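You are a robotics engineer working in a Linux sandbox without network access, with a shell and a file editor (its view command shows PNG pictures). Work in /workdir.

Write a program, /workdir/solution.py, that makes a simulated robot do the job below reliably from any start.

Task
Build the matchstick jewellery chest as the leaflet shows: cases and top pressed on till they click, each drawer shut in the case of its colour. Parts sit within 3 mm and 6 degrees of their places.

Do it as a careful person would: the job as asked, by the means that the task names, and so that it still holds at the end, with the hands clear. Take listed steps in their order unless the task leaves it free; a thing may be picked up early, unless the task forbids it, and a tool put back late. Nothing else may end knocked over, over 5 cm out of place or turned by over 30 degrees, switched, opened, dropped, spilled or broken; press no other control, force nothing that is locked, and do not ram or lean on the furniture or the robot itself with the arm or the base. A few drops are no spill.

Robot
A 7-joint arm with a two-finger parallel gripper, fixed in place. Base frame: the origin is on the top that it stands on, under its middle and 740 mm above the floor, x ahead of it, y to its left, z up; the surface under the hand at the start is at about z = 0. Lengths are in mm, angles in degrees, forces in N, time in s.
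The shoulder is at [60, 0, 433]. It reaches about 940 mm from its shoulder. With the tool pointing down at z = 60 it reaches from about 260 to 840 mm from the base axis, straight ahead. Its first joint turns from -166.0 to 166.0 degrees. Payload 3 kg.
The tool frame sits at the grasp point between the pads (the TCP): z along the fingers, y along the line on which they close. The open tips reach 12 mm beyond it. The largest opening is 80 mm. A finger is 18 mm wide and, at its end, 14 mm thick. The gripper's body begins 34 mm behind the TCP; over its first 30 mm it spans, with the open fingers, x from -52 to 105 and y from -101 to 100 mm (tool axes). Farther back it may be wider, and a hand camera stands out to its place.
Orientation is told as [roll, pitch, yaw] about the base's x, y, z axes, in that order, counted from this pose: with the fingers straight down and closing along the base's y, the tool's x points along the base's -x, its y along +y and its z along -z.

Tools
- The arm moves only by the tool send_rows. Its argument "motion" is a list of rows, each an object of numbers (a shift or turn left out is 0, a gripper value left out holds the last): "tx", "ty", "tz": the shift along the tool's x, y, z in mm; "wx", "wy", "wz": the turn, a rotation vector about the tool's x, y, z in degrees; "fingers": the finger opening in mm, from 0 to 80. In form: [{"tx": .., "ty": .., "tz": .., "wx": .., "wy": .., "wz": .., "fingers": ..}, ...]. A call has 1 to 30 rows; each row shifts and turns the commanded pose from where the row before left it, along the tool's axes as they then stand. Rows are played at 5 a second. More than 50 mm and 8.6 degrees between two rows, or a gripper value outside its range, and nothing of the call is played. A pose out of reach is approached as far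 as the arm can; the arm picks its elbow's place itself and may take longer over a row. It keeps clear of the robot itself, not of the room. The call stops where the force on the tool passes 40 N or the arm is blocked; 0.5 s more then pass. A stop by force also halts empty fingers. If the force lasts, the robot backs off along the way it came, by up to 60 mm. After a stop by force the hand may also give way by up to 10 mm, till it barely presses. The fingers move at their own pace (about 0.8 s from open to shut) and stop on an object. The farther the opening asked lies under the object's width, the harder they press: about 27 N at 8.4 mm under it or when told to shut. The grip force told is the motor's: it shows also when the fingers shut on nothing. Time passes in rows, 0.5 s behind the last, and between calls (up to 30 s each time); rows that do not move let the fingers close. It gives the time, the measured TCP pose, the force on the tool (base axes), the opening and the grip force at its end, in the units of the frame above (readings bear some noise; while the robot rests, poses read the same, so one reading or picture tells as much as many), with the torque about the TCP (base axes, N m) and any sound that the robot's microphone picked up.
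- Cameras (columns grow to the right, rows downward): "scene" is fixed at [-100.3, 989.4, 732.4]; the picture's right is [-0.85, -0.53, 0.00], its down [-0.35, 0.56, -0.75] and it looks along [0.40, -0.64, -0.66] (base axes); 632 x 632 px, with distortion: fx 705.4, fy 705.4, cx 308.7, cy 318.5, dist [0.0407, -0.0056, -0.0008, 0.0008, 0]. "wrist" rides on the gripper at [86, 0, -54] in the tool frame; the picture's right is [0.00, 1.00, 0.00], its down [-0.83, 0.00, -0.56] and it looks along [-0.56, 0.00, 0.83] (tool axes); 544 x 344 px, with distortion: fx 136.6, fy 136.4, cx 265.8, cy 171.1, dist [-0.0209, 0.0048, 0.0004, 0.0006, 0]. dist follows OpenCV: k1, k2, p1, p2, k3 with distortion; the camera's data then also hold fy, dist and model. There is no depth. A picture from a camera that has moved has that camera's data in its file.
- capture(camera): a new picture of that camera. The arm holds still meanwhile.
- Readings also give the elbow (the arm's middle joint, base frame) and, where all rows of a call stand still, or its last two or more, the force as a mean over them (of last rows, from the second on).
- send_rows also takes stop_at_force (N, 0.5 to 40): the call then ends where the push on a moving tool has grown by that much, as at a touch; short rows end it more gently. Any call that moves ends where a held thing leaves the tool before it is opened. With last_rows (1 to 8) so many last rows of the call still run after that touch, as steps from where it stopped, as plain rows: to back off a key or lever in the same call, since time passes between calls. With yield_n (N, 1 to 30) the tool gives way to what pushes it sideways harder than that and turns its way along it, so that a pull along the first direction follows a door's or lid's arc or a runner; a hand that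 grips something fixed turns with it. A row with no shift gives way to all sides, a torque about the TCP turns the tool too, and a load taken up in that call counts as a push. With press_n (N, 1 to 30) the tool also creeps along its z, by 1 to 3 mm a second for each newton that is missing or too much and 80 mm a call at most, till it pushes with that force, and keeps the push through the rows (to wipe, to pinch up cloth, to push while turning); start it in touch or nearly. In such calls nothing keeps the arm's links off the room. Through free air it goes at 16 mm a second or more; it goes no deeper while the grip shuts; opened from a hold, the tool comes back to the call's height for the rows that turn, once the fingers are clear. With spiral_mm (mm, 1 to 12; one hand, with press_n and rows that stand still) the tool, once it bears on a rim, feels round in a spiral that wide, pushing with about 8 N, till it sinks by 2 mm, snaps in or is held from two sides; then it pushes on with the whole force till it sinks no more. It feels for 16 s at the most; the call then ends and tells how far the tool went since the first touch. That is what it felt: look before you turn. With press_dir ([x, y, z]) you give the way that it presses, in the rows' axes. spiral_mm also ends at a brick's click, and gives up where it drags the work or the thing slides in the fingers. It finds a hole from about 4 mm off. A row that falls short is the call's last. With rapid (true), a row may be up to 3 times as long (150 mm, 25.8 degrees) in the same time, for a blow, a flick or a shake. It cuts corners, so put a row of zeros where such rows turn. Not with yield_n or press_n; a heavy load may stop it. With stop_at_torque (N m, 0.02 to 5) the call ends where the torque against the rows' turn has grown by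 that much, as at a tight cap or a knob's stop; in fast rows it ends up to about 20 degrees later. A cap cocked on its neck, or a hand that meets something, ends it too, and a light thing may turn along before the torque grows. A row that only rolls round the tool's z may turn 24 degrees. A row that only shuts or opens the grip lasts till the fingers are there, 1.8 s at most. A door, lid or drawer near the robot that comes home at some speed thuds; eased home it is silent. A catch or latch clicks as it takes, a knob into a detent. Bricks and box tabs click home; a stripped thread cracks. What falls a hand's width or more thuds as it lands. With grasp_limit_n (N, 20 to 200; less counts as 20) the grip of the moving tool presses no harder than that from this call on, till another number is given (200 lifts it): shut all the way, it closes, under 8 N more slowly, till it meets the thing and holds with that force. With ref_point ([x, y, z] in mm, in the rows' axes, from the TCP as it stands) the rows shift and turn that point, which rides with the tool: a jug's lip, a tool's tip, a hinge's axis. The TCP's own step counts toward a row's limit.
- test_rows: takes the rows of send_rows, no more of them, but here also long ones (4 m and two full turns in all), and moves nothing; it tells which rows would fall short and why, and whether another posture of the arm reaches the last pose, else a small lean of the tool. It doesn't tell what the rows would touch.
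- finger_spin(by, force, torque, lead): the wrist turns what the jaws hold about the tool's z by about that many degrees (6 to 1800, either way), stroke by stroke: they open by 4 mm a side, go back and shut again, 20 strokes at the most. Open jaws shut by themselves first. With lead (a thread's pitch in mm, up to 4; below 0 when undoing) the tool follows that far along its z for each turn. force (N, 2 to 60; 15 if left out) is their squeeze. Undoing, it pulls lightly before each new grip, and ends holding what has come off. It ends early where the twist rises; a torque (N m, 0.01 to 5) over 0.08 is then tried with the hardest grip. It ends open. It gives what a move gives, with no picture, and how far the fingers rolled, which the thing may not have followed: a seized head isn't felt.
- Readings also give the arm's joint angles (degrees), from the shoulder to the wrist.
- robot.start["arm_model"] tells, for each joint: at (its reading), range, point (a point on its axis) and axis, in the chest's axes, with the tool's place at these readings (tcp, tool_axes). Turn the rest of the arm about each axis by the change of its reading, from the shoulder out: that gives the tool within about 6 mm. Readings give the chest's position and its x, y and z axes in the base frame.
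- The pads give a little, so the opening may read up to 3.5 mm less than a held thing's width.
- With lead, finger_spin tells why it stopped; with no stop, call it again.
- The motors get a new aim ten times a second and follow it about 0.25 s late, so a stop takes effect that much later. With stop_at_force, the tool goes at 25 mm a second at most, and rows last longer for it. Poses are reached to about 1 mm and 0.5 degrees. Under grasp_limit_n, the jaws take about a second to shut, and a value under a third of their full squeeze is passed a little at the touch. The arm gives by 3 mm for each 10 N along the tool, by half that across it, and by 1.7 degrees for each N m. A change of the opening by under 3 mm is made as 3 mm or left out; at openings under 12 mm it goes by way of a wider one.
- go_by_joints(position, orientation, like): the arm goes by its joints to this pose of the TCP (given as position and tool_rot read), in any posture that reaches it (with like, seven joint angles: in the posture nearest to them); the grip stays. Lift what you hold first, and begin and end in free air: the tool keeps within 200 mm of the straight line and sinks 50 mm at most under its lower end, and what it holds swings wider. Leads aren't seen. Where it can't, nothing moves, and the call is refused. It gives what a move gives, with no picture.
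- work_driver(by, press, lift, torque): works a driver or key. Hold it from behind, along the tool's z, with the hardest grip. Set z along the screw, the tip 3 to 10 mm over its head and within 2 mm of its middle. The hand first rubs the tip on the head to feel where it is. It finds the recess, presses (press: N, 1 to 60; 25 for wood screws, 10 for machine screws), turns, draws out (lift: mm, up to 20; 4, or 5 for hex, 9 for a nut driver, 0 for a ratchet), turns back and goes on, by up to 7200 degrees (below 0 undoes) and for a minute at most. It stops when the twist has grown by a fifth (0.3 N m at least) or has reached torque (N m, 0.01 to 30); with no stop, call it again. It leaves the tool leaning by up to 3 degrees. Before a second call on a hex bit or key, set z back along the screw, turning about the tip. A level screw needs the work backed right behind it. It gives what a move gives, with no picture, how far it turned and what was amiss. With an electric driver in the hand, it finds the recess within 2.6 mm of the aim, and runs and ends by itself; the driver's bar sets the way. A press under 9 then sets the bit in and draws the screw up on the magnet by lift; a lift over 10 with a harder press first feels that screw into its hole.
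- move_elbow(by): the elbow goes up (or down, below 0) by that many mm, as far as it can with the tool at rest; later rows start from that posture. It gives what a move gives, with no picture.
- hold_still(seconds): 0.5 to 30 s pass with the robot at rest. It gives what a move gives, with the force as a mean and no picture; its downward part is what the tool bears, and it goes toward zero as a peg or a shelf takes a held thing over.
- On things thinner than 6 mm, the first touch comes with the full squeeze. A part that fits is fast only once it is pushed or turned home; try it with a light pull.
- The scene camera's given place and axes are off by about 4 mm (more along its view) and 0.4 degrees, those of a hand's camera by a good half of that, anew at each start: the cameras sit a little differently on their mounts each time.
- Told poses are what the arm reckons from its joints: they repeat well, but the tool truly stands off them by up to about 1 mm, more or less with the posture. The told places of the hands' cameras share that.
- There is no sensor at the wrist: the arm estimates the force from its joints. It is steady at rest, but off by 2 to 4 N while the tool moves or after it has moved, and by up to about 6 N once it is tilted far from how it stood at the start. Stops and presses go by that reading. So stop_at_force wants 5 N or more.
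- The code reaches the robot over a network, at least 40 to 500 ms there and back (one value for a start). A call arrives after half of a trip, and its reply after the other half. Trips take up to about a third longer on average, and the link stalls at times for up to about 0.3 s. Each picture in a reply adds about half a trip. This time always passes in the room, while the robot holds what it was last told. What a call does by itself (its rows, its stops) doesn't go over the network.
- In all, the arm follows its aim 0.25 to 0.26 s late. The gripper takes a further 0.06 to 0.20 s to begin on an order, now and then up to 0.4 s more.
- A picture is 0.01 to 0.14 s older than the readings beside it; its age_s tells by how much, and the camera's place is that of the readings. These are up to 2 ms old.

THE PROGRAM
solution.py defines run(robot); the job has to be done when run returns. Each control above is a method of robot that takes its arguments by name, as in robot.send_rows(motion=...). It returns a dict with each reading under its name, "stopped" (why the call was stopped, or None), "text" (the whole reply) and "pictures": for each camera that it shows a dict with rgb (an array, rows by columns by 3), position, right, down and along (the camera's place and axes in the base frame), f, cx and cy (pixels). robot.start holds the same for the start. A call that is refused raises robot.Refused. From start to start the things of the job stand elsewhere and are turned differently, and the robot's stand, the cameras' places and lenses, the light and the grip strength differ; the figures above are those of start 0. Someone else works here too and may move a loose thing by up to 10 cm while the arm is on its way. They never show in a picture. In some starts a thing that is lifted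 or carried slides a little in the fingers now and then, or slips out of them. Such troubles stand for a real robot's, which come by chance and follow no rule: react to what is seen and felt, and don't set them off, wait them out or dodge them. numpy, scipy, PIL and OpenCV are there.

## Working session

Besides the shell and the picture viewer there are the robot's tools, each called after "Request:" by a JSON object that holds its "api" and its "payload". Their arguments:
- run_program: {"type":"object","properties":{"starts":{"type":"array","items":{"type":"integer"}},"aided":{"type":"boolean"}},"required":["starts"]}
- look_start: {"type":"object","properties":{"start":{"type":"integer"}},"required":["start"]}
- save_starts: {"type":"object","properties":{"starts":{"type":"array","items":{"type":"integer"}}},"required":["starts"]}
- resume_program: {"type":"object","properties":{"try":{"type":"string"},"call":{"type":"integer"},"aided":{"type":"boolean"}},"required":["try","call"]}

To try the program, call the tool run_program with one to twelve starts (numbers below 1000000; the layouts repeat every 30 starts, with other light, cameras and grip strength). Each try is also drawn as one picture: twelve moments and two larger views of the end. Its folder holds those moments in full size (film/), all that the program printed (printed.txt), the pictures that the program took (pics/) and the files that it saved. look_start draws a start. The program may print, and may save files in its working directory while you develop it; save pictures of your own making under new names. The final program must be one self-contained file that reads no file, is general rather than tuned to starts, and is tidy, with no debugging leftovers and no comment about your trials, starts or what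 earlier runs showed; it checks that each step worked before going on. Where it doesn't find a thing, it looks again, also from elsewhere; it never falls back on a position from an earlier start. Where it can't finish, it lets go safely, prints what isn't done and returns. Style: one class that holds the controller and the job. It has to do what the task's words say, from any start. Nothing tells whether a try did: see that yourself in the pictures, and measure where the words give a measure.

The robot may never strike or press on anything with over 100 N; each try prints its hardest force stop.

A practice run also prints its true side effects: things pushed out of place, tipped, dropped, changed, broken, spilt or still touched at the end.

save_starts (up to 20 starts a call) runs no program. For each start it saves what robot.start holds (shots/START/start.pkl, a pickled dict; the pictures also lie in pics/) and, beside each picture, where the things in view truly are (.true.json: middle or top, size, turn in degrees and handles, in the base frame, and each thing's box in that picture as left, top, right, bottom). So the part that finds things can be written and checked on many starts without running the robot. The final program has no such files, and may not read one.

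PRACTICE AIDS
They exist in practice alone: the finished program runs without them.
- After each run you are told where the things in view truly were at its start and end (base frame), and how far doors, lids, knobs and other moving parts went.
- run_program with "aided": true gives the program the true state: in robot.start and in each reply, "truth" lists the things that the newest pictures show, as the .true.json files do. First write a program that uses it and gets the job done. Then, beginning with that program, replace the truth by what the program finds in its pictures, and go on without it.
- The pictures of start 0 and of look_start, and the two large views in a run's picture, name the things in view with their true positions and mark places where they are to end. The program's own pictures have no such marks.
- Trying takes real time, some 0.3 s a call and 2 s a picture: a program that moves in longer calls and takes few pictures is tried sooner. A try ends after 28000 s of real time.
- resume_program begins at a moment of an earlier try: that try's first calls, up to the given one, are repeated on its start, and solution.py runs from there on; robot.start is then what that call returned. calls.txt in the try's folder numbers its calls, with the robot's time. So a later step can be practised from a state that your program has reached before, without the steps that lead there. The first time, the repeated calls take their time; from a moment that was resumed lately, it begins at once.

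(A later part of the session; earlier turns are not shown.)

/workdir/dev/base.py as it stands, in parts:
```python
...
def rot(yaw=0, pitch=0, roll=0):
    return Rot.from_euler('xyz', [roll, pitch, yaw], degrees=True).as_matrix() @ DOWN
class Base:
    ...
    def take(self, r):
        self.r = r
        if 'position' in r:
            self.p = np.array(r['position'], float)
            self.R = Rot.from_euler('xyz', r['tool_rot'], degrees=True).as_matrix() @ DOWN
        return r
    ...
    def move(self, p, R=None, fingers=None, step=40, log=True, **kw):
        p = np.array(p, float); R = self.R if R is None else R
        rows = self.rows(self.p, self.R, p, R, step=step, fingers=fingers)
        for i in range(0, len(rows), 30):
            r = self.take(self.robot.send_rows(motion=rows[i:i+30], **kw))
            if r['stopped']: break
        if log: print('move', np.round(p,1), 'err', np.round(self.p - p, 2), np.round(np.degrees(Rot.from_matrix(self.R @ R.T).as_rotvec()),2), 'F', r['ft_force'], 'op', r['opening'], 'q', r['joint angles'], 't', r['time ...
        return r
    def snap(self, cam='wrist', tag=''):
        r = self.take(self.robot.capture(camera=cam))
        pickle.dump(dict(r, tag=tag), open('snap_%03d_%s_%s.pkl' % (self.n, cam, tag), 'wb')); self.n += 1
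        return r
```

Request:
{"api": "run_program", "payload": {"starts": [0], "aided": true}}

```text
start 0: the program ran to its end; ended at 50 s after 61 calls; force stops 0; side effects: none; picture: runs/004_start0/film.png
truly, at the start (base frame, mm): red little drawer middle [328.0, 180.0, 36.0], turned -90.0 degrees; green little drawer middle [228.0, 280.0, 36.0], turned -90.0 degrees; blue little drawer middle [228.0, 180.0, 36.0], turned -90.0 degrees; yellow little drawer middle [328.0, 280.0, 36.0], turned -90.0 degrees; little mirror middle [429.0, 425.0, 60.0], turned -90.0 degrees; ring cone middle [425.0, 175.0, 45.0], turned -90.0 degrees; ring cone middle [425.0, 120.0, 45.0], turned -90.0 degrees; red drawer case middle [237.0, 705.0, 44.0], turned -90.0 degrees; green drawer case middle [367.0, 585.0, 44.0], turned -90.0 degrees; blue drawer case middle [237.0, 585.0, 44.0], turned -90.0 degrees; yellow drawer case middle [367.0, 705.0, 44.0], turned -90.0 degrees; chest top middle [425.0, 265.0, 40.0], turned -90.0 degrees; chest foot middle [287.0, 425.0, 36.0], turned -90.0 degrees; drawer work board middle [317.0, 425.0, 19.0], turned -90.0 degrees; jewellery chest leaflet middle [589.0, 406.0, 133.0], turned -88.0 degrees
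truly, at the end (base frame, mm): red little drawer middle [328.0, 180.0, 36.0], turned -90.0 degrees; green little drawer middle [228.0, 280.0, 36.0], turned -90.0 degrees; blue little drawer middle [228.0, 180.0, 36.0], turned -90.0 degrees; yellow little drawer middle [328.0, 280.0, 36.0], turned -90.0 degrees; little mirror middle [429.0, 425.0, 60.0], turned -90.0 degrees; ring cone middle [425.0, 175.0, 45.0], turned -90.0 degrees; ring cone middle [425.0, 120.0, 45.0], turned -90.0 degrees; red drawer case middle [237.0, 705.0, 44.0], turned -90.0 degrees; green drawer case middle [367.0, 585.0, 44.0], turned -90.0 degrees; blue drawer case middle [237.0, 585.0, 44.0], turned -90.0 degrees; yellow drawer case middle [367.0, 705.0, 44.0], turned -90.0 degrees; chest top middle [425.0, 265.0, 40.0], turned -90.0 degrees; chest foot middle [287.0, 425.0, 36.0], turned -90.0 degrees; drawer work board middle [317.0, 425.0, 19.0], turned -90.0 degrees; jewellery chest leaflet middle [589.0, 406.0, 133.0], turned -88.0 degrees
 the robot's body; short by 6.0 mm and 5.0 degrees; no clear posture reaches the last pose from here)", 'would fall short': "row 1, 2, 3, 4, 5, 6, 7, 8, 9, 10, 12, 14, 15, 16, 17, 18, 19, 20, 21, 22, 23 (row 1: the arm would meet the robot's body; short by 6.0 mm and 5.0 degrees; no clear posture reaches the last pose from here)", 'truth': [{'name': 'red little drawer', 'centre': [328.0, 180.0, 36.0], 'size': [46.0, 66.0, 19.0], 'yaw': -90.0, 'tilt': 0, 'foot_top_z': [27.0, 46.0]}, {'name': 'green little drawer', 'centre': [228.0, 280.0, 36.0], 'size': [46.0, 66.0, 19.0], 'yaw': -90.0, 'tilt': 0, 'foot_top_z': [27.0, 46.0]}, {'name': 'blue little drawer', 'centre': [228.0, 180.0, 36.0], 'size': [46.0, 66.0, 19.0], 'yaw': -90.0, 'tilt': 0, 'foot_top_z':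 [27.0, 46.0]}, {'name': 'yellow little drawer', 'centre': [328.0, 280.0, 36.0], 'size': [46.0, 66.0, 19.0], 'yaw': -90.0, 'tilt': 0, 'foot_top_z': [27.0, 46.0]}, {'name': 'little mirror', 'centre': [429.0, 425.0, 60.0], 'size': [56.0, 6.0, 66.0], 'yaw': -90.0, 'tilt': 0, 'foot_top_z': [27.0, 93.0]}, {'name': 'ring cone', 'centre': [425.0, 175.0, 45.0], 'size': [17.0, 17.0, 35.0], 'yaw': -90.0, 'tilt': 0, 'foot_top_z': [27.0, 62.0]}, {'name': 'ring cone', 'centre': [425.0, 120.0, 45.0], 'size': [17.0, 17.0, 35.0], 'yaw': -90.0, 'tilt': 0, 'foot_top_z': [27.0, 62.0]}, {'name': 'red drawer case', 'centre': [237.0, 705.0, 44.0], 'size': [58.0, 58.0, 34.0], 'yaw': -90.0, 'tilt': 0, 'foot_top_z': [27.0, 61.0]}, {'name': 'green drawer case', 'centre': [367.0, 585.0, 44.0], 'size': [58.0, 58.0, 34.0], 'yaw': -90.0, 'tilt': 0, 'foot_top_z': [27.0, 61.0]}, {'name': 'blue drawer case', 'centre': [237.0, 585.0, 44.0], 'size': [58.0, 58.0, 34.0], 'yaw': -90.0, 'tilt': 0, 'foot_top_z': [27.0, 61.0]}, {'name': 'yellow drawer case', 'centre': [367.0, 705.0, 44.0], 'size': [58.0, 58.0, 34.0], 'yaw': -90.0, 'tilt': 0, 'foot_top_z': [27.0, 61.0]}, {'name': 'chest top', 'centre': [425.0, 265.0, 40.0], 'size': [84.0, 58.0, 25.0], 'yaw': -90.0, 'tilt': 0, 'foot_top_z': [27.0, 52.0]}, {'name': 'chest foot', 'centre': [287.0, 425.0, 36.0], 'size': [104.0, 90.0, 18.0], 'yaw': -90.0, 'tilt': 0, 'foot_top_z': [27.0, 45.0]}, {'name': 'drawer work board', 'centre': [317.0, 425.0, 19.0], 'size': [680.0, 300.0, 37.0], 'yaw': -90.0, 'tilt': 0, 'foot_top_z': [0.0, 37.0]}, {'name': 'jewellery chest leaflet', 'centre': [589.0, 406.0, 133.0], 'size': [420.0, 193.0, 265.0], 'yaw': -88.0, 'tilt': 0, 'foot_top_z': [0.0, 265.0]}], 'pictures': {}}
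```

```bash
cd /workdir/runs/004_start0; ls . pics; cut -c1-260 printed.txt | head -100; head -5 calls.txt | cut -c1-200
```

```text
.:
calls.txt
film
film.png
pics
printed.txt
snap_000_wrist_over.pkl
snap_001_wrist_foot.pkl
snap_002_wrist_foot.pkl
snap_003_wrist_case.pkl
snap_004_wrist_case.pkl
snap_005_wrist_casefront.pkl
snap_006_scene_tilt.pkl
snap_007_wrist_casefront.pkl
snap_008_wrist_drawer.pkl
snap_009_wrist_top.pkl
snap_010_wrist_top.pkl
snap_011_wrist_cones.pkl
snap_012_wrist_mirror.pkl
snap_013_wrist_leaflet.pkl
snap_014_wrist_leaflet.pkl
snap_015_wrist_plate.pkl
solution.py

pics:
000_scene.json
000_scene.png
000_wrist.json
000_wrist.png
002_wrist.json
002_wrist.png
008_wrist.json
008_wrist.png
010_wrist.json
010_wrist.png
015_wrist.json
015_wrist.png
017_wrist.json
017_wrist.png
019_wrist.json
019_wrist.png
021_scene.json
021_scene.png
023_wrist.json
023_wrist.png
028_wrist.json
028_wrist.png
030_wrist.json
030_wrist.png
032_wrist.json
032_wrist.png
035_wrist.json
035_wrist.png
039_wrist.json
039_wrist.png
042_wrist.json
042_wrist.png
044_wrist.json
044_wrist.png
048_wrist.json
048_wrist.png
['Refused', 'start']
move [287. 425. 200.] err [0.7 0.3 0.3] [ 0.1 -0.1  0. ] F [-0.4, -1.0, 0.3] op 79.9 q [58.4, 14.0, 3.1, 140.9, -1.9, 25.0, 63.3] t 1.7 
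time_s: 1.7
position: [287.7, 425.3, 200.3]
tool_rot: [0.1, -0.1, 0.0]
ft_force: [-0.4, -1.0, 0.3]
torque: [-0.02, -0.23, -0.06]
opening: 79.9
gripper_force: 0.0
joint angles: [58.4, 14.0, 3.1, 140.9, -1.9, 25.0, 63.3]
elbow: [138.0, 136.1, 720.0]
joints allow a turn about the tool's z of: [60.0, -310.0]
chest position: [0.1, -0.2, 433.2]
chest axes: [[1.0, 0.0, 0.0], [0.0, 1.0, 0.0], [0.0, 0.0, 1.0]]
dict_keys(['stopped', 'text', 'time_s', 'position', 'tool_rot', 'ft_force', 'torque', 'opening', 'gripper_force', 'joint angles', 'elbow', "joints allow a turn about the tool's z of", 'chest position', 'chest axes', 'truth', 'pictures']) []
taken
dict_keys(['stopped', 'text', 'taken', 'truth', 'pictures'])
[287.3, 425.1, 200.2] [0.0, 0.0, 0.0] 3.1
[287.3, 425.1, 200.2] [0.0, 0.0, 0.0] 4.1
[287.3, 425.1, 200.3] [0.0, 0.0, 0.0] 5.0
move [287. 425. 110.] err [-0.1 -0.1 -1. ] [0. 0. 0.] F [0.3, -0.6, 0.7] op 79.9 q [59.5, 28.8, 1.8, 137.8, -3.8, 13.5, 64.7] t 6.4 
move [320. 425.  75.] err [-0.4 -0.2  0.5] [0. 0. 0.] F [1.3, -1.0, 0.4] op 79.9 q [56.4, 35.7, 1.5, 132.6, -4.1, 11.8, 61.6] t 8.1 
move [287. 425. 140.] err [ 0.3 -0.1 -0.1] [ 0.  -0.1  0. ] F [0.1, -2.0, -0.7] op 79.9 q [59.2, 23.6, 2.2, 139.4, -3.3, 17.0, 64.4] t 9.7 
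move [237. 585. 140.] err [-0.2  0.4  0.3] [-0.1 -0.1 -0. ] F [0.9, -0.5, -0.3] op 79.9 q [70.1, 37.2, 3.0, 112.1, -3.7, 30.8, 75.7] t 11.6 
move [237. 585.  90.] err [0.7 0.3 0. ] [ 0.1 -0.1  0. ] F [1.0, -1.2, 0.4] op 79.9 q [70.4, 43.9, 2.6, 109.7, -4.1, 26.5, 75.9] t 12.8 
move [190. 585.  70.] err [-0.1 -0.6 -0.1] [ 0.  -0.1  0. ] F [0.5, -1.3, -0.4] op 79.9 q [74.9, 45.3, 2.3, 111.3, -4.3, 23.4, 80.4] t 14.6 
move [160. 585.  75.] err [0.3 0.9 0.6] [ 0.09  0.6  -0.15] F [-0.3, 1.2, -1.1] op 79.9 q [116.4, 51.8, -31.2, 112.7, -13.2, 23.4, 107.7] t 16.6 
move [190. 585.  50.] err [-0.3 -0.2  0.2] [-0.09 -0.1  -0.05] F [0.7, 0.2, -1.3] op 79.9 q [116.8, 58.0, -33.7, 110.5, -5.1, 20.4, 101.3] t 18.4 
move [200. 585. 150.] err [-0.4 -0.2 -0.6] [ 0.  -0.4  0.6] F [0.8, -1.2, 0.5] op 79.9 q [85.2, 35.1, -8.3, 114.8, 8.6, 30.6, 70.4] t 20.5 
move [328. 280. 150.] err [-2.4 -0.6  0. ] [ 0.4  0.1 -0.1] F [0.1, 0.2, -1.0] op 79.9 q [56.9, 13.4, -7.7, 157.2, 12.9, 9.6, 36.9] t 23.1 
move [328. 280.  70.] err [ 0.1 -1.3 -1.4] [-0.6  0.3 -0.3] F [0.3, -1.0, 0.2] op 79.9 q [49.7, 30.7, 0.3, 150.9, 16.9, -1.1, 33.4] t 24.4 
move [425. 265.  90.] err [-0.1 -0.2  1.5] [ 0.2  0.1 -0.1] F [-0.1, 0.0, 0.3] op 79.9 q [43.2, 29.8, -4.2, 142.0, 15.8, 8.5, 24.0] t 26.3 
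move [445. 265.  70.] err [ 0.5  1.1 -0.3] [ 0.2 -0.  -0.2] F [-0.2, -2.4, 0.3] op 79.9 q [41.1, 34.8, -3.6, 137.4, 15.7, 8.1, 22.8] t 27.7 
move [425. 150.  90.] err [ 0.  -1.1  0.4] [ 0.  -0.4  0.3] F [1.0, 0.3, 0.5] op 79.9 q [26.2, 26.6, -0.9, 152.0, 13.9, 1.0, 11.4] t 29.5 
move [400. 150. 140.] err [-0.8  0.6  0.1] [-0.3 -0.   0.2] F [0.9, -0.5, -0.7] op 79.9 q [34.0, 14.4, -6.9, 159.0, 12.0, 7.0, 15.1] t 31.1 
move [400. 425. 140.] err [2.  0.8 0.2] [-0.1  0.   0. ] F [0.7, -1.1, -0.5] op 79.9 q [58.7, 30.1, -6.7, 126.4, 8.0, 24.0, 45.6] t 33.3 
move [400. 425. 100.] err [ 0.1  0.1 -0.1] [ 0.   0.  -0.4] F [0.1, -1.5, 1.2] op 79.9 q [57.7, 35.9, -5.2, 124.9, 9.2, 19.6, 45.1] t 34.5 
move [400. 425. 200.] err [-0.3 -1.1  0.1] [0.26 0.4  0.15] F [0.9, 0.5, -0.3] op 79.9 q [108.2, 32.9, -51.7, 138.5, -11.1, 5.9, 75.4] t 36.5 
move [480. 425. 200.] err [-0.1  0.4  0.6] [ 0.  -0.2  0.2] F [0.8, -0.4, 0.8] op 79.9 q [66.5, 28.0, -19.7, 122.1, 3.3, 24.6, 46.3] t 38.4 
move [300. 300. 250.] err [-0.3  0.3 -0.5] [ 0.1 -0.3 -0.1] F [0.0, 0.2, -0.5] op 79.9 q [70.2, -7.5, -19.9, 159.2, -5.8, 27.7, 55.7] t 41.0 
move [220. 230. 200.] err [ 0.6 -0.2  0.7] [-0.1  0.1 -0.1] F [1.0, -1.6, 0.6] op 79.9 q [103.9, -19.1, -65.4, 173.6, -50.8, 22.6, 88.5] t 43.3 
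[228, 180, 36] 0 would fall short: row 1, 2, 3, 4, 5 (row 1: the arm would meet the robot's body; short by 30.0 mm and 0.0 degrees; no clear posture reaches the last pose from here; it does with the tool turned by [0.0, 15.0, 0.0] degrees about the base axes)
[228, 180, 36] tilt would fall short: row 1, 2, 3, 4, 5 (row 1: the arm would meet the robot's body; short by 32.0 mm and 5.0 degrees; no clear posture reaches the last pose from here)
[228, 180, 36] 90 would fall short: row 1, 2, 3, 4, 5, 6, 7, 8, 9, 10, 11, 12 (row 1: the arm would meet the robot's body; short by 10.0 mm and 5.0 degrees; no clear posture reaches the last pose from here; it does with the tool turned by [-21.0, 21.0, 0.0] de
[228, 180, 36] -90 would fall short: row 1, 2, 3, 4, 5, 6, 7, 8, 9, 11, 12 (row 1: the arm would meet the robot's body; short by 9.0 mm and 5.0 degrees; no clear posture reaches the last pose from here; it does with the tool turned by [0.0, 30.0, 0.0] degrees 
[228, 180, 36] 180 would fall short: row 2, 3, 4, 5, 6, 7, 8, 9, 10, 11, 12, 13, 14, 15, 16, 17, 18, 19, 21, 22, 23 (row 2: the arm would meet the robot's body; short by 8.0 mm and 8.0 degrees; another posture of the arm reaches the last pose)
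[201, 180, 36] 0 would fall short: row 1, 2, 3, 4, 5 (row 1: the arm would meet the robot's body; short by 32.0 mm and 0.0 degrees; no clear posture reaches the last pose from here; it does with the tool turned by [0.0, 15.0, 0.0] degrees about the base axes)
[201, 180, 36] tilt would fall short: row 1, 2, 3, 4, 5 (row 1: the arm would meet the robot's body; short by 33.0 mm and 5.0 degrees; no clear posture reaches the last pose from here)
[201, 180, 36] 90 would fall short: row 1, 2, 3, 4, 5, 6, 7, 8, 9, 10, 11, 12 (row 1: the arm would meet the robot's body; short by 11.0 mm and 6.0 degrees; no clear posture reaches the last pose from here; it does with the tool turned by [0.0, 30.0, 0.0] degr
[201, 180, 36] -90 would fall short: row 1, 2, 3, 4, 5, 6, 7, 8, 9, 10, 11, 12 (row 1: the arm would meet the robot's body; short by 11.0 mm and 6.0 degrees; no clear posture reaches the last pose from here; it does with the tool turned by [0.0, 30.0, 0.0] deg
[201, 180, 36] 180 would fall short: row 1, 2, 3, 4, 5, 6, 7, 8, 9, 10, 11, 12, 13, 14, 15, 16, 18, 19, 20, 21, 22, 23 (row 1: the arm would meet the robot's body; short by 4.0 mm and 4.0 degrees; another posture of the arm reaches the last pose)
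[178, 180, 36] 0 would fall short: row 1, 2, 3, 4, 5 (row 1: the arm would meet the robot's body; short by 33.0 mm and 0.0 degrees; no clear posture reaches the last pose from here; it does with the tool turned by [0.0, 15.0, 0.0] degrees about the base axes)
[178, 180, 36] tilt would fall short: row 1, 2, 3, 4, 5 (row 1: the arm would meet the robot's body; short by 34.0 mm and 5.0 degrees; no clear posture reaches the last pose from here)
[178, 180, 36] 90 would fall short: row 1, 2, 3, 4, 5, 6, 7, 8, 9, 10, 11, 12 (row 1: the arm would meet the robot's body; short by 12.0 mm and 6.0 degrees; no clear posture reaches the last pose from here)
[178, 180, 36] -90 would fall short: row 1, 2, 3, 4, 5, 6, 7, 8, 9, 10, 11, 12 (row 1: the arm would meet the robot's body; short by 12.0 mm and 6.0 degrees; no clear posture reaches the last pose from here)
[178, 180, 36] 180 would fall short: row 1, 2, 3, 4, 5, 6, 7, 8, 9, 10, 11, 12, 14, 16, 17, 18, 19, 20, 21, 22, 23 (row 1: the arm would meet the robot's body; short by 4.0 mm and 4.0 degrees; no clear posture reaches the last pose from here; it does with the 
[151, 180, 36] 0 would fall short: row 1, 2, 3, 4, 5 (row 1: the arm would meet the robot's body; short by 36.0 mm and 0.0 degrees; no clear posture reaches the last pose from here; it does with the tool turned by [0.0, 30.0, 0.0] degrees about the base axes)
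[151, 180, 36] tilt would fall short: row 1, 2, 3, 4, 5 (row 1: the arm would meet the robot's body; short by 36.0 mm and 5.0 degrees; no clear posture reaches the last pose from here)
[151, 180, 36] 90 would fall short: row 1, 2, 3, 4, 5, 6, 7, 8, 9, 10, 11 (row 1: the arm would meet the robot's body; short by 13.0 mm and 6.0 degrees; no clear posture reaches the last pose from here)
[151, 180, 36] -90 would fall short: row 1, 2, 3, 4, 5, 6, 7, 8, 9, 10, 11, 12 (row 1: the arm would meet the robot's body; short by 13.0 mm and 6.0 degrees; no clear posture reaches the last pose from here)
[151, 180, 36] 180 would fall short: row 1, 2, 3, 4, 5, 6, 7, 8, 9, 10, 12, 14, 15, 16, 17, 18, 19, 20, 21, 22, 23 (row 1: the arm would meet the robot's body; short by 6.0 mm and 5.0 degrees; no clear posture reaches the last pose from here)
{'stopped': None, 'text': "would fall short: row 1, 2, 3, 4, 5, 6, 7, 8, 9, 10, 12, 14, 15, 16, 17, 18, 19, 20, 21, 22, 23 (row 1: the arm would meet the robot's body; short by 6.0 mm and 5.0 degrees; no clear posture reaches the last pose from here)", 'would 
1 1.7 s send_rows
2 1.9 s capture
3 3.1 s send_rows
4 4.1 s send_rows
5 5.0 s send_rows
```

```bash
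cd /workdir; cat > dev/mont.py <<'EOF'
import sys
from PIL import Image, ImageDraw
def mont(files, out, cols=2, scale=1.0, crop=None):
    ims=[Image.open(f).convert('RGB') for f in files]
    if crop: ims=[i.crop(crop) for i in ims]
    ims=[i.resize((int(i.width*scale),int(i.height*scale)),Image.LANCZOS) for i in ims]
    w=max(i.width for i in ims); h=max(i.height for i in ims)
    M=Image.new('RGB',(w*cols,h*((len(ims)+cols-1)//cols)))
    for k,i in enumerate(ims):
        ImageDraw.Draw(i).text((2,2),files[k].split('/')[-1],fill=(255,0,255))
        M.paste(i,((k%cols)*w,(k//cols)*h))
    M.save(out)
if __name__=='__main__':
    out,cols,scale,crop=sys.argv[1:5]
    mont(sys.argv[5:],out,int(cols),float(scale),None if crop=='-' else tuple(map(int,crop.split(','))))
EOF
P=runs/004_start0/pics; python3 dev/mont.py tmp/a.png 3 2.0 116,0,416,260 $P/0{08,10,15,17,19,23}_wrist.png;  python3 dev/mont.py tmp/b.png 3 2.0 116,0,416,260 $P/0{28,30,32,35,39,42}_wrist.png
```

```text
(no output)
```

View /workdir/tmp/a.png

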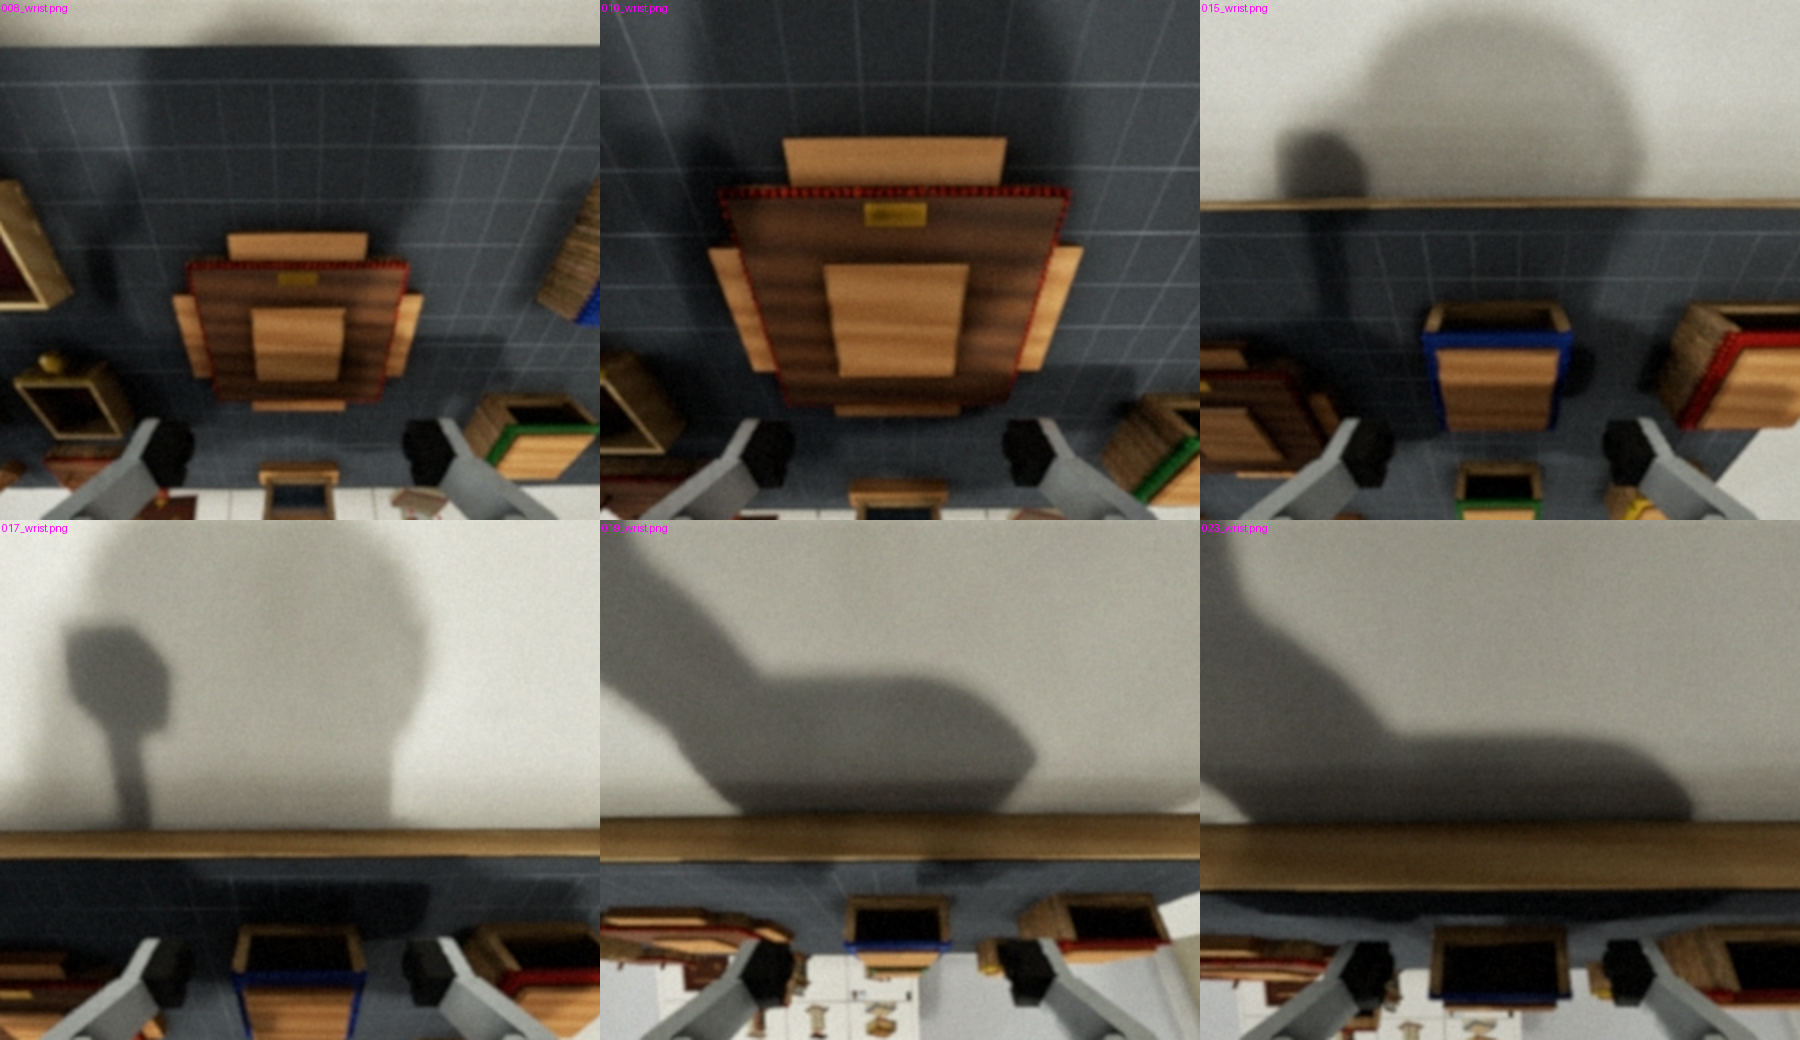

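View /workdir/tmp/b.png

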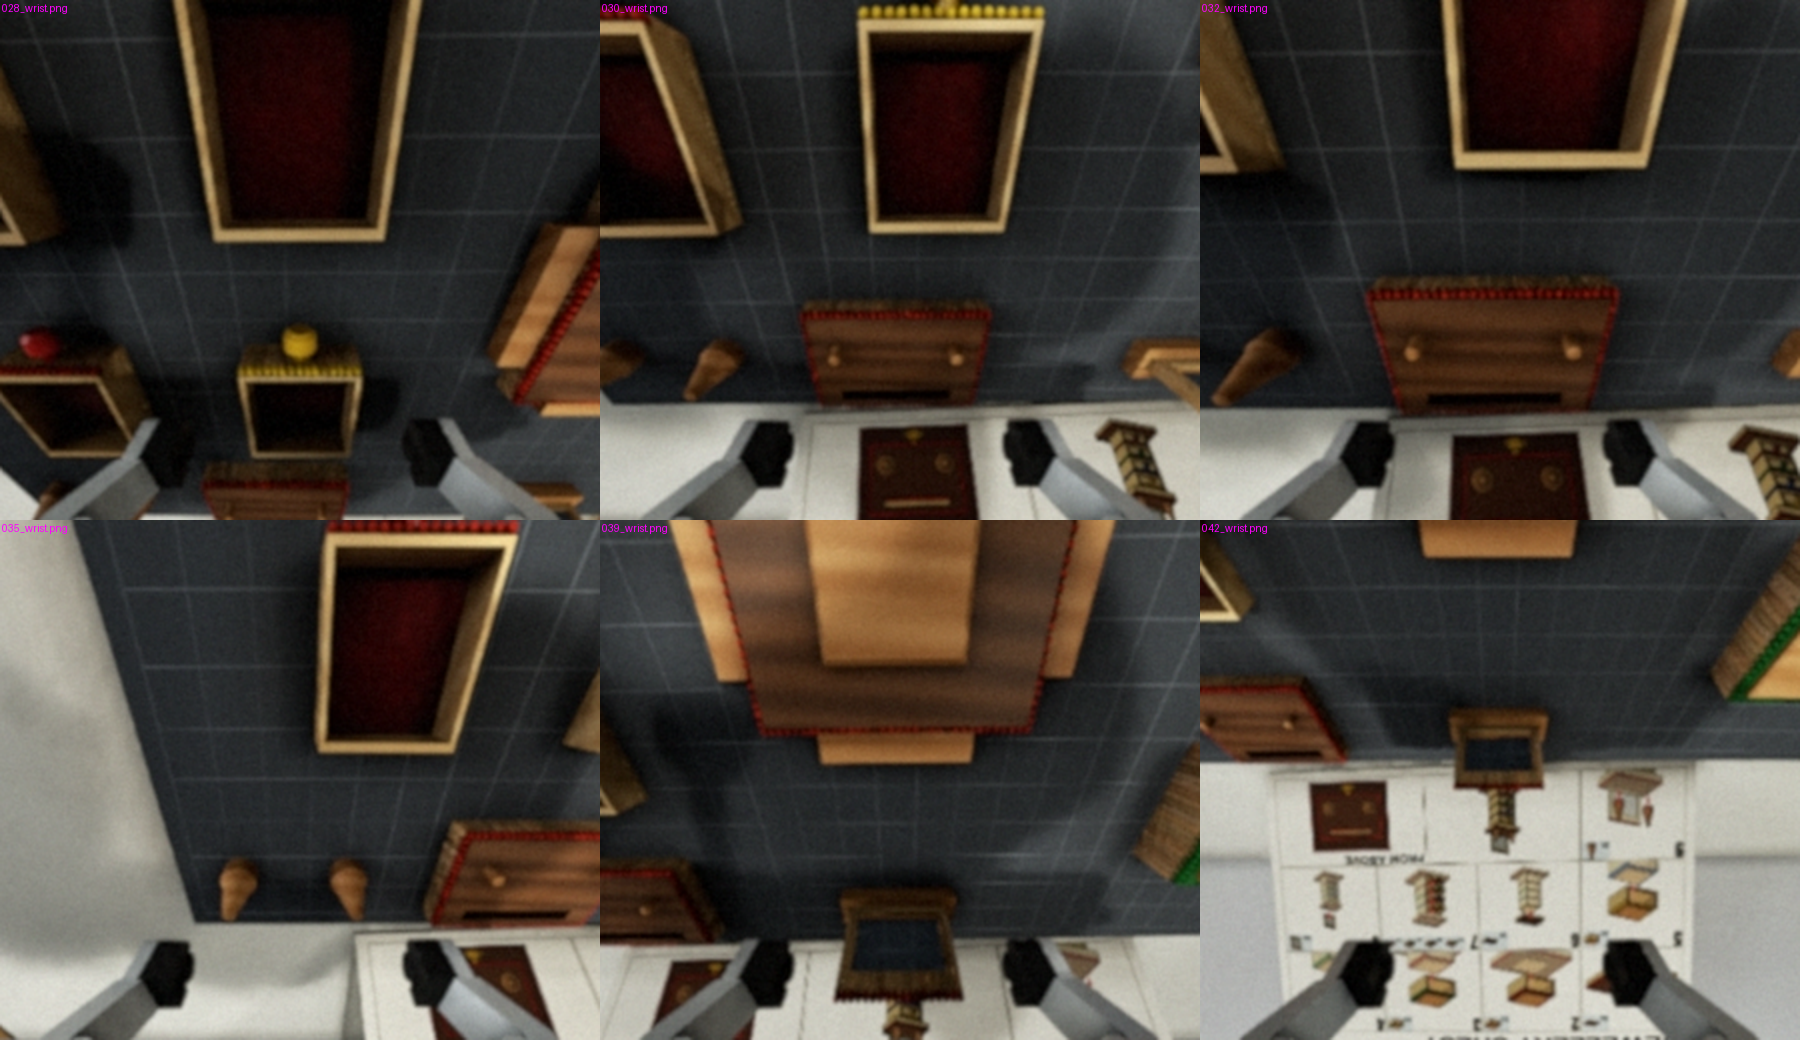

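```bash
cd /workdir; cat > dev/cam.py <<'EOF'
import numpy as np, cv2, pickle, json
def proj(c, P):
    P=np.asarray(P,float); M=np.array([c['right'],c['down'],c['along']])
    q=(P-c['position'])@M.T; x=q[...,0]/q[...,2]; y=q[...,1]/q[...,2]
    k1,k2,p1,p2,k3=c['dist']; r2=x*x+y*y; g=1+k1*r2+k2*r2**2+k3*r2**3
    xd=x*g+2*p1*x*y+p2*(r2+2*x*x); yd=y*g+p1*(r2+2*y*y)+2*p2*x*y
    return np.stack([c['f']*xd+c['cx'],c['fy']*yd+c['cy']],-1)
def ray(c,px):
    K=np.array([[c['f'],0,c['cx']],[0,c['fy'],c['cy']],[0,0,1]])
    n=cv2.undistortPoints(np.array(px,float).reshape(-1,1,2),K,np.array(c['dist'])).reshape(-1,2)
    return np.c_[n,np.ones(len(n))]@np.array([c['right'],c['down'],c['along']])
def onz(c,px,z):
    d=ray(c,px); return c['position']+d*((z-c['position'][2])/d[:,2])[:,None]
def ortho(c,x0,x1,y0,y1,z,res):
    xs=np.arange(x0,x1,res); ys=np.arange(y0,y1,res)
    X,Y=np.meshgrid(xs,ys,indexing='ij')
    uv=proj(c,np.stack([X,Y,np.full_like(X,z)],-1)).astype(np.float32)
    return cv2.remap(c['rgb'],uv[...,0],uv[...,1],cv2.INTER_CUBIC)
def start(s): return pickle.load(open(f'/workdir/shots/{s}/start.pkl','rb'))
EOF
python3 -c "
import sys; sys.path.insert(0,'dev')
from cam import *
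from PIL import Image
ims=[]
for s in (3,1,9,6):
    c=start(s)['pictures']['scene']
    o=ortho(c,-300,400,-350,350,100,1.25).copy()
    for v in range(-300,400,100):
        cv2.line(o,(0,int((v+300)/1.25)),(1000,int((v+300)/1.25)),(255,0,255),1); cv2.putText(o,'x%d'%v,(0,int((v+300)/1.25)-2),0,0.4,(255,255,0))
        cv2.line(o,(int((v+350)/1.25),0),(int((v+350)/1.25),1000),(255,0,255),1); cv2.putText(o,'y%d'%v,(int((v+350)/1.25),12),0,0.4,(255,255,0))
    ims.append(o)
Image.fromarray(np.vstack([np.hstack(ims[:2]),np.hstack(ims[2:])])).save('tmp/a.png')
"
```

```text
(no output)
```

View /workdir/tmp/a.png

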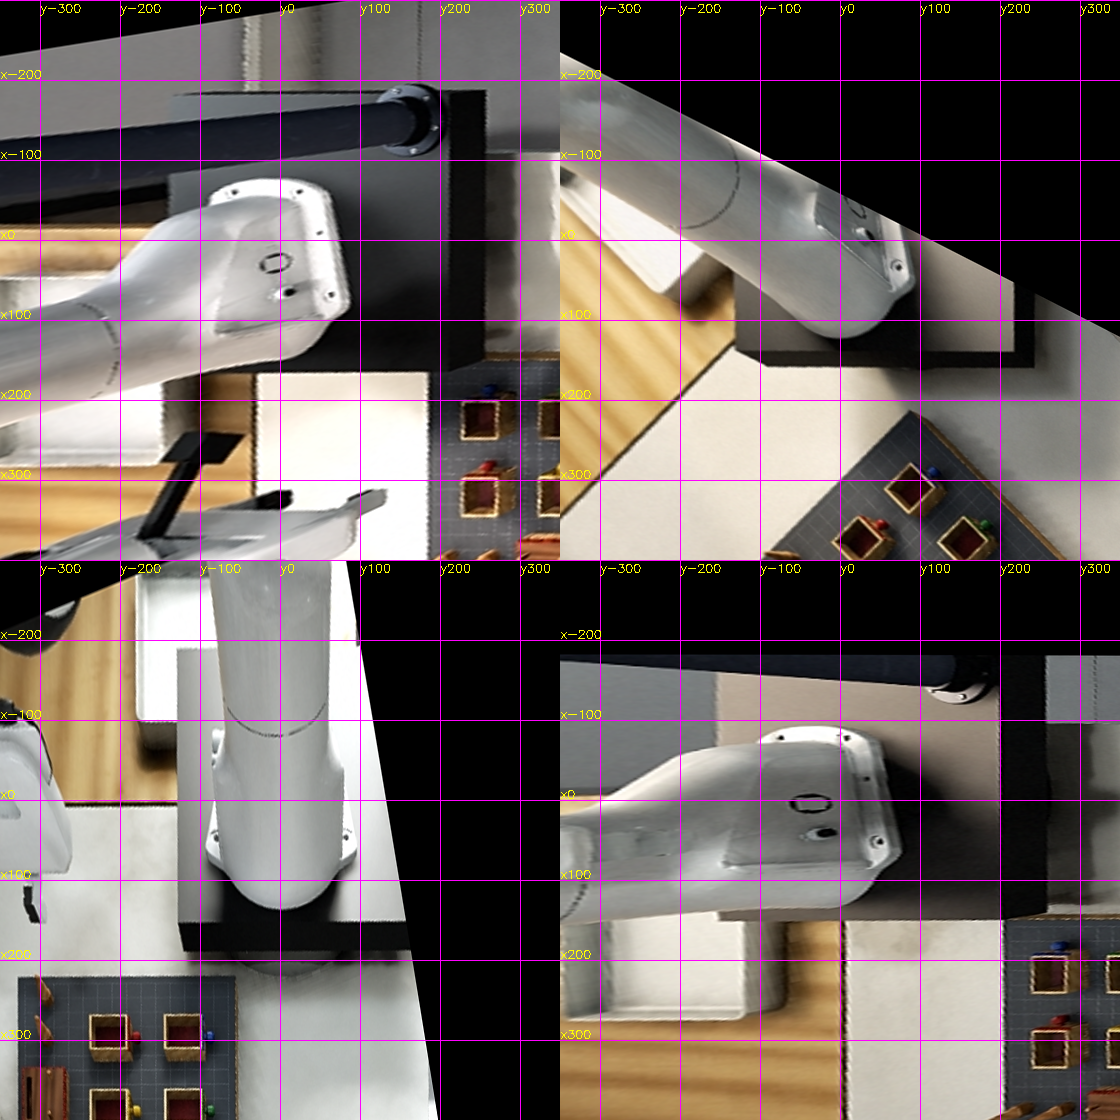

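```bash
cd /workdir; cat > dev/e2.py <<'EOF'
def run(robot):
    b = Base(robot)
    c = robot.start['pictures']['scene']
    p = c['position'] + 520 * c['along'] + np.array([0,0,-20.])
    y = c['position'] - (p + [0,0,50]); y /= np.linalg.norm(y)
    z = np.array([0,0,-1.]); z -= y * (y @ z); z /= np.linalg.norm(z)
    R = np.c_[np.cross(y, z), y, z]
    b.move(p, R); b.move(p, R); b.snap('scene', 'side')
    R2 = R @ Rot.from_euler('z', -90, degrees=True).as_matrix()
    b.move(p, R2); b.move(p, R2); b.snap('scene', 'front')
    F = np.array([237., 425, 0])
    b.move(F + [0, 50, 250], rot())
    b.move(F + [50, -60, 200], rot(yaw=45)); b.snap(tag='plate')
    b.move(F + [0, 0, 150], rot()); b.snap(tag='plate')
    for k, (u, v) in enumerate([(-50,280),(80,160),(-50,160),(80,280)]):
        b.move(F + [u, v, 100+31*k], rot(), fingers=80, log=False)
        b.move(F + [u, v, 80], rot(), log=False)
        b.move(F + [u, v, 48], rot(), step=15, log=False)
        b.move(F + [u, v, 48], rot())
        b.snap(tag='pre')
        r = b.take(robot.send_rows(motion=[{'fingers': 0}]))
        print('grip', r['opening'], r['gripper_force'], r['ft_force'], r['position'])
        b.move(F + [u, v, 95+31*k], rot(), log=False)
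        b.move(F + [0, 0, 95+31*k], rot(), log=False)
        b.move(F + [0, 0, 72+31*k], rot(), step=10, log=False)
        b.move(F + [0, 0, 72+31*k], rot())
        b.snap(tag='held')
        for i in range(16):
            r = b.take(robot.send_rows(motion=[{'tz': 1.5}, {}, {}]))
            print(' ', np.round(b.p - F, 1), r['ft_force'], r['torque'], r['stopped'] or '', [l for l in r['text'].split('\n') if 'ound' in l or 'lick' in l])
            if abs(r['ft_force'][2]) > 30 or r['stopped']: break
        b.take(robot.send_rows(motion=[{'tz': -5}]))
        b.take(robot.send_rows(motion=[{'fingers': 80}]))
        b.move(F + [0, 0, 110+31*k], rot(), log=False)
        b.snap(tag='done')
        print([ (t['name'], t['centre'], t['yaw'], t['foot_top_z']) for t in b.r['truth'] if 'case' in t['name']])
EOF
cat dev/base.py dev/e2.py > solution.py
```

```text
(no output)
```

Request:
{"api": "run_program", "payload": {"starts": [10], "aided": true}}

```text
start 10: the program ran to its end; ended at 158 s after 134 calls; force stops 0; side effects: none; picture: runs/005_start10/film.png
truly, at the start (base frame, mm): red little drawer middle [278.0, 180.0, 36.0], turned -90.0 degrees; green little drawer middle [178.0, 280.0, 36.0], turned -90.0 degrees; blue little drawer middle [178.0, 180.0, 36.0], turned -90.0 degrees; yellow little drawer middle [278.0, 280.0, 36.0], turned -90.0 degrees; little mirror middle [379.0, 425.0, 60.0], turned -90.0 degrees; ring cone middle [375.0, 175.0, 45.0], turned -90.0 degrees; ring cone middle [375.0, 120.0, 45.0], turned -90.0 degrees; red drawer case middle [187.0, 705.0, 44.0], turned -90.0 degrees; green drawer case middle [317.0, 585.0, 44.0], turned -90.0 degrees; blue drawer case middle [187.0, 585.0, 44.0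], turned -90.0 degrees; yellow drawer case middle [317.0, 705.0, 44.0], turned -90.0 degrees; chest top middle [375.0, 265.0, 40.0], turned -90.0 degrees; chest foot middle [237.0, 425.0, 36.0], turned -90.0 degrees; drawer work board middle [267.0, 425.0, 19.0], turned -90.0 degrees; jewellery chest leaflet middle [545.0, 338.0, 133.0], turned -91.0 degrees
truly, at the end (base frame, mm): red little drawer middle [278.0, 180.0, 36.0], turned -90.0 degrees; green little drawer middle [178.0, 280.0, 36.0], turned -90.0 degrees; blue little drawer middle [178.0, 180.0, 36.0], turned -90.0 degrees; yellow little drawer middle [278.0, 280.0, 36.0], turned -90.0 degrees; little mirror middle [379.0, 425.0, 60.0], turned -90.0 degrees; ring cone middle [375.0, 175.0, 45.0], turned -90.0 degrees; ring cone middle [375.0, 120.0, 45.0], turned -90.0 degrees; red drawer case middle [237.0, 426.0, 58.0], turned -90.0 degrees; green drawer case middle [237.0, 426.0, 88.0], turned -90.0 degrees; blue drawer case middle [237.0, 426.0, 118.0], turned -90.0 degrees; yellow drawer case middle [237.0, 426.0, 148.0], turned -90.0 degrees; chest top middle [375.0, 265.0, 40.0], turned -90.0 degrees; chest foot middle [237.0, 426.0, 36.0], turned -90.0 degrees; drawer work board middle [267.0, 425.0, 19.0], turned -90.0 degrees; jewellery chest leaflet middle [545.0, 338.0, 133.0], turned -91.0 degrees
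.5] [-0.1, 2.0, 2.5] [-0.07, -0.06, -0.09]  []
  [  1.    0.7 123.6] [-0.2, 1.5, 4.6] [-0.06, -0.03, -0.14]  []
  [  0.6   0.4 122.6] [-0.1, -0.2, 8.4] [-0.11, -0.07, -0.12]  []
  [  0.6   0.5 122.6] [-0.8, -1.1, 11.0] [-0.12, -0.08, -0.12]  []
  [  0.6   0.5 122.5] [-1.5, -3.0, 16.4] [-0.16, -0.05, -0.12]  []
  [  0.6   0.6 122.5] [-1.8, -4.1, 19.4] [-0.22, -0.04, -0.12]  []
  [  0.6   0.6 122.5] [-2.5, -5.9, 24.6] [-0.27, -0.02, -0.11]  []
  [  0.7   0.7 122.4] [-2.9, -7.0, 27.4] [-0.24, -0.02, -0.11]  []
  [  0.7   0.7 122.4] [-3.7, -8.8, 32.8] [-0.32, -0.01, -0.11]  []
[('red drawer case', [237.0, 426.0, 58.0], -90.0, [41.0, 75.0]), ('green drawer case', [237.0, 426.0, 88.0], -90.0, [71.0, 105.0]), ('blue drawer case', [237.0, 426.0, 118.0], -90.0, [101.0, 135.0]), ('yellow drawer case', [317.0, 705.0, 44.0], -90.0, [27.0, 61.0])]
move [317. 705.  48.] err [ 0.8 -0.4 -0.3] [0. 0. 0.] F [0.8, 1.0, -1.0] op 79.9 q [69.3, 71.2, 1.0, 62.0, -1.4, 46.9, 70.5] t 126.4 
grip 58.1 30.6 [0.8, 1.0, -0.9] [317.6, 704.8, 48.0]
move [237. 425. 165.] err [0.6 0.  0.5] [ 0.  -0.1  0. ] F [-0.5, 0.8, -0.4] op 58.1 q [65.3, 17.3, 1.7, 144.2, -1.8, 18.5, 68.6] t 133.9 
  [  0.5   0.2 163.4] [-0.4, 0.8, -0.6] [-0.01, -0.09, -0.2]  []
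  [  0.6   0.  162.5] [-0.6, 0.3, -0.7] [0.05, -0.16, -0.12]  []
  [2.000e-01 1.000e-01 1.606e+02] [-0.4, 0.4, -1.0] [0.03, -0.09, -0.07]  []
  [  0.5   0.3 159.2] [-0.1, 0.1, -1.0] [-0.01, -0.13, -0.12]  []
  [  0.4   0.4 157.9] [-0.2, 0.2, -0.9] [0.08, -0.09, -0.12]  []
  [  0.4   0.3 156. ] [-0.8, 0.6, -1.2] [0.01, -0.14, -0.09]  []
  [  0.5   0.5 155.1] [-0.5, 0.3, -1.5] [0.07, -0.07, -0.09]  []
  [  0.5   0.5 153.6] [-0.3, 0.2, -1.3] [0.05, -0.03, -0.15]  []
  [  0.6   0.8 153.3] [-0.3, -0.4, 2.9] [0.05, 0.01, -0.14]  []
  [  0.7   0.6 152.3] [-0.7, -1.8, 4.7] [-0.03, -0.01, -0.15]  []
  [  0.7   0.6 152.3] [-1.0, -2.2, 7.2] [-0.06, 0.01, -0.16]  []
  [  0.8   0.7 152.3] [-1.6, -3.7, 12.2] [-0.13, 0.02, -0.15]  []
  [  0.7   0.7 152.2] [-0.4, -3.7, 14.2] [-0.14, -0.02, -0.14]  []
  [  0.8   0.8 152.2] [-1.1, -5.1, 19.4] [-0.24, 0.0, -0.07]  []
  [  0.8   0.8 152.2] [-1.3, -5.9, 22.0] [-0.25, 0.0, -0.06]  []
  [  0.9   0.9 152.1] [-1.8, -7.7, 27.2] [-0.31, 0.02, -0.05]  []
[('red drawer case', [237.0, 426.0, 58.0], -90.0, [41.0, 75.0]), ('green drawer case', [237.0, 426.0, 88.0], -90.0, [71.0, 105.0]), ('blue drawer case', [237.0, 426.0, 118.0], -90.0, [101.0, 135.0]), ('yellow drawer case', [237.0, 426.0, 148.0], -90.0, [131.0, 165.0])]
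```

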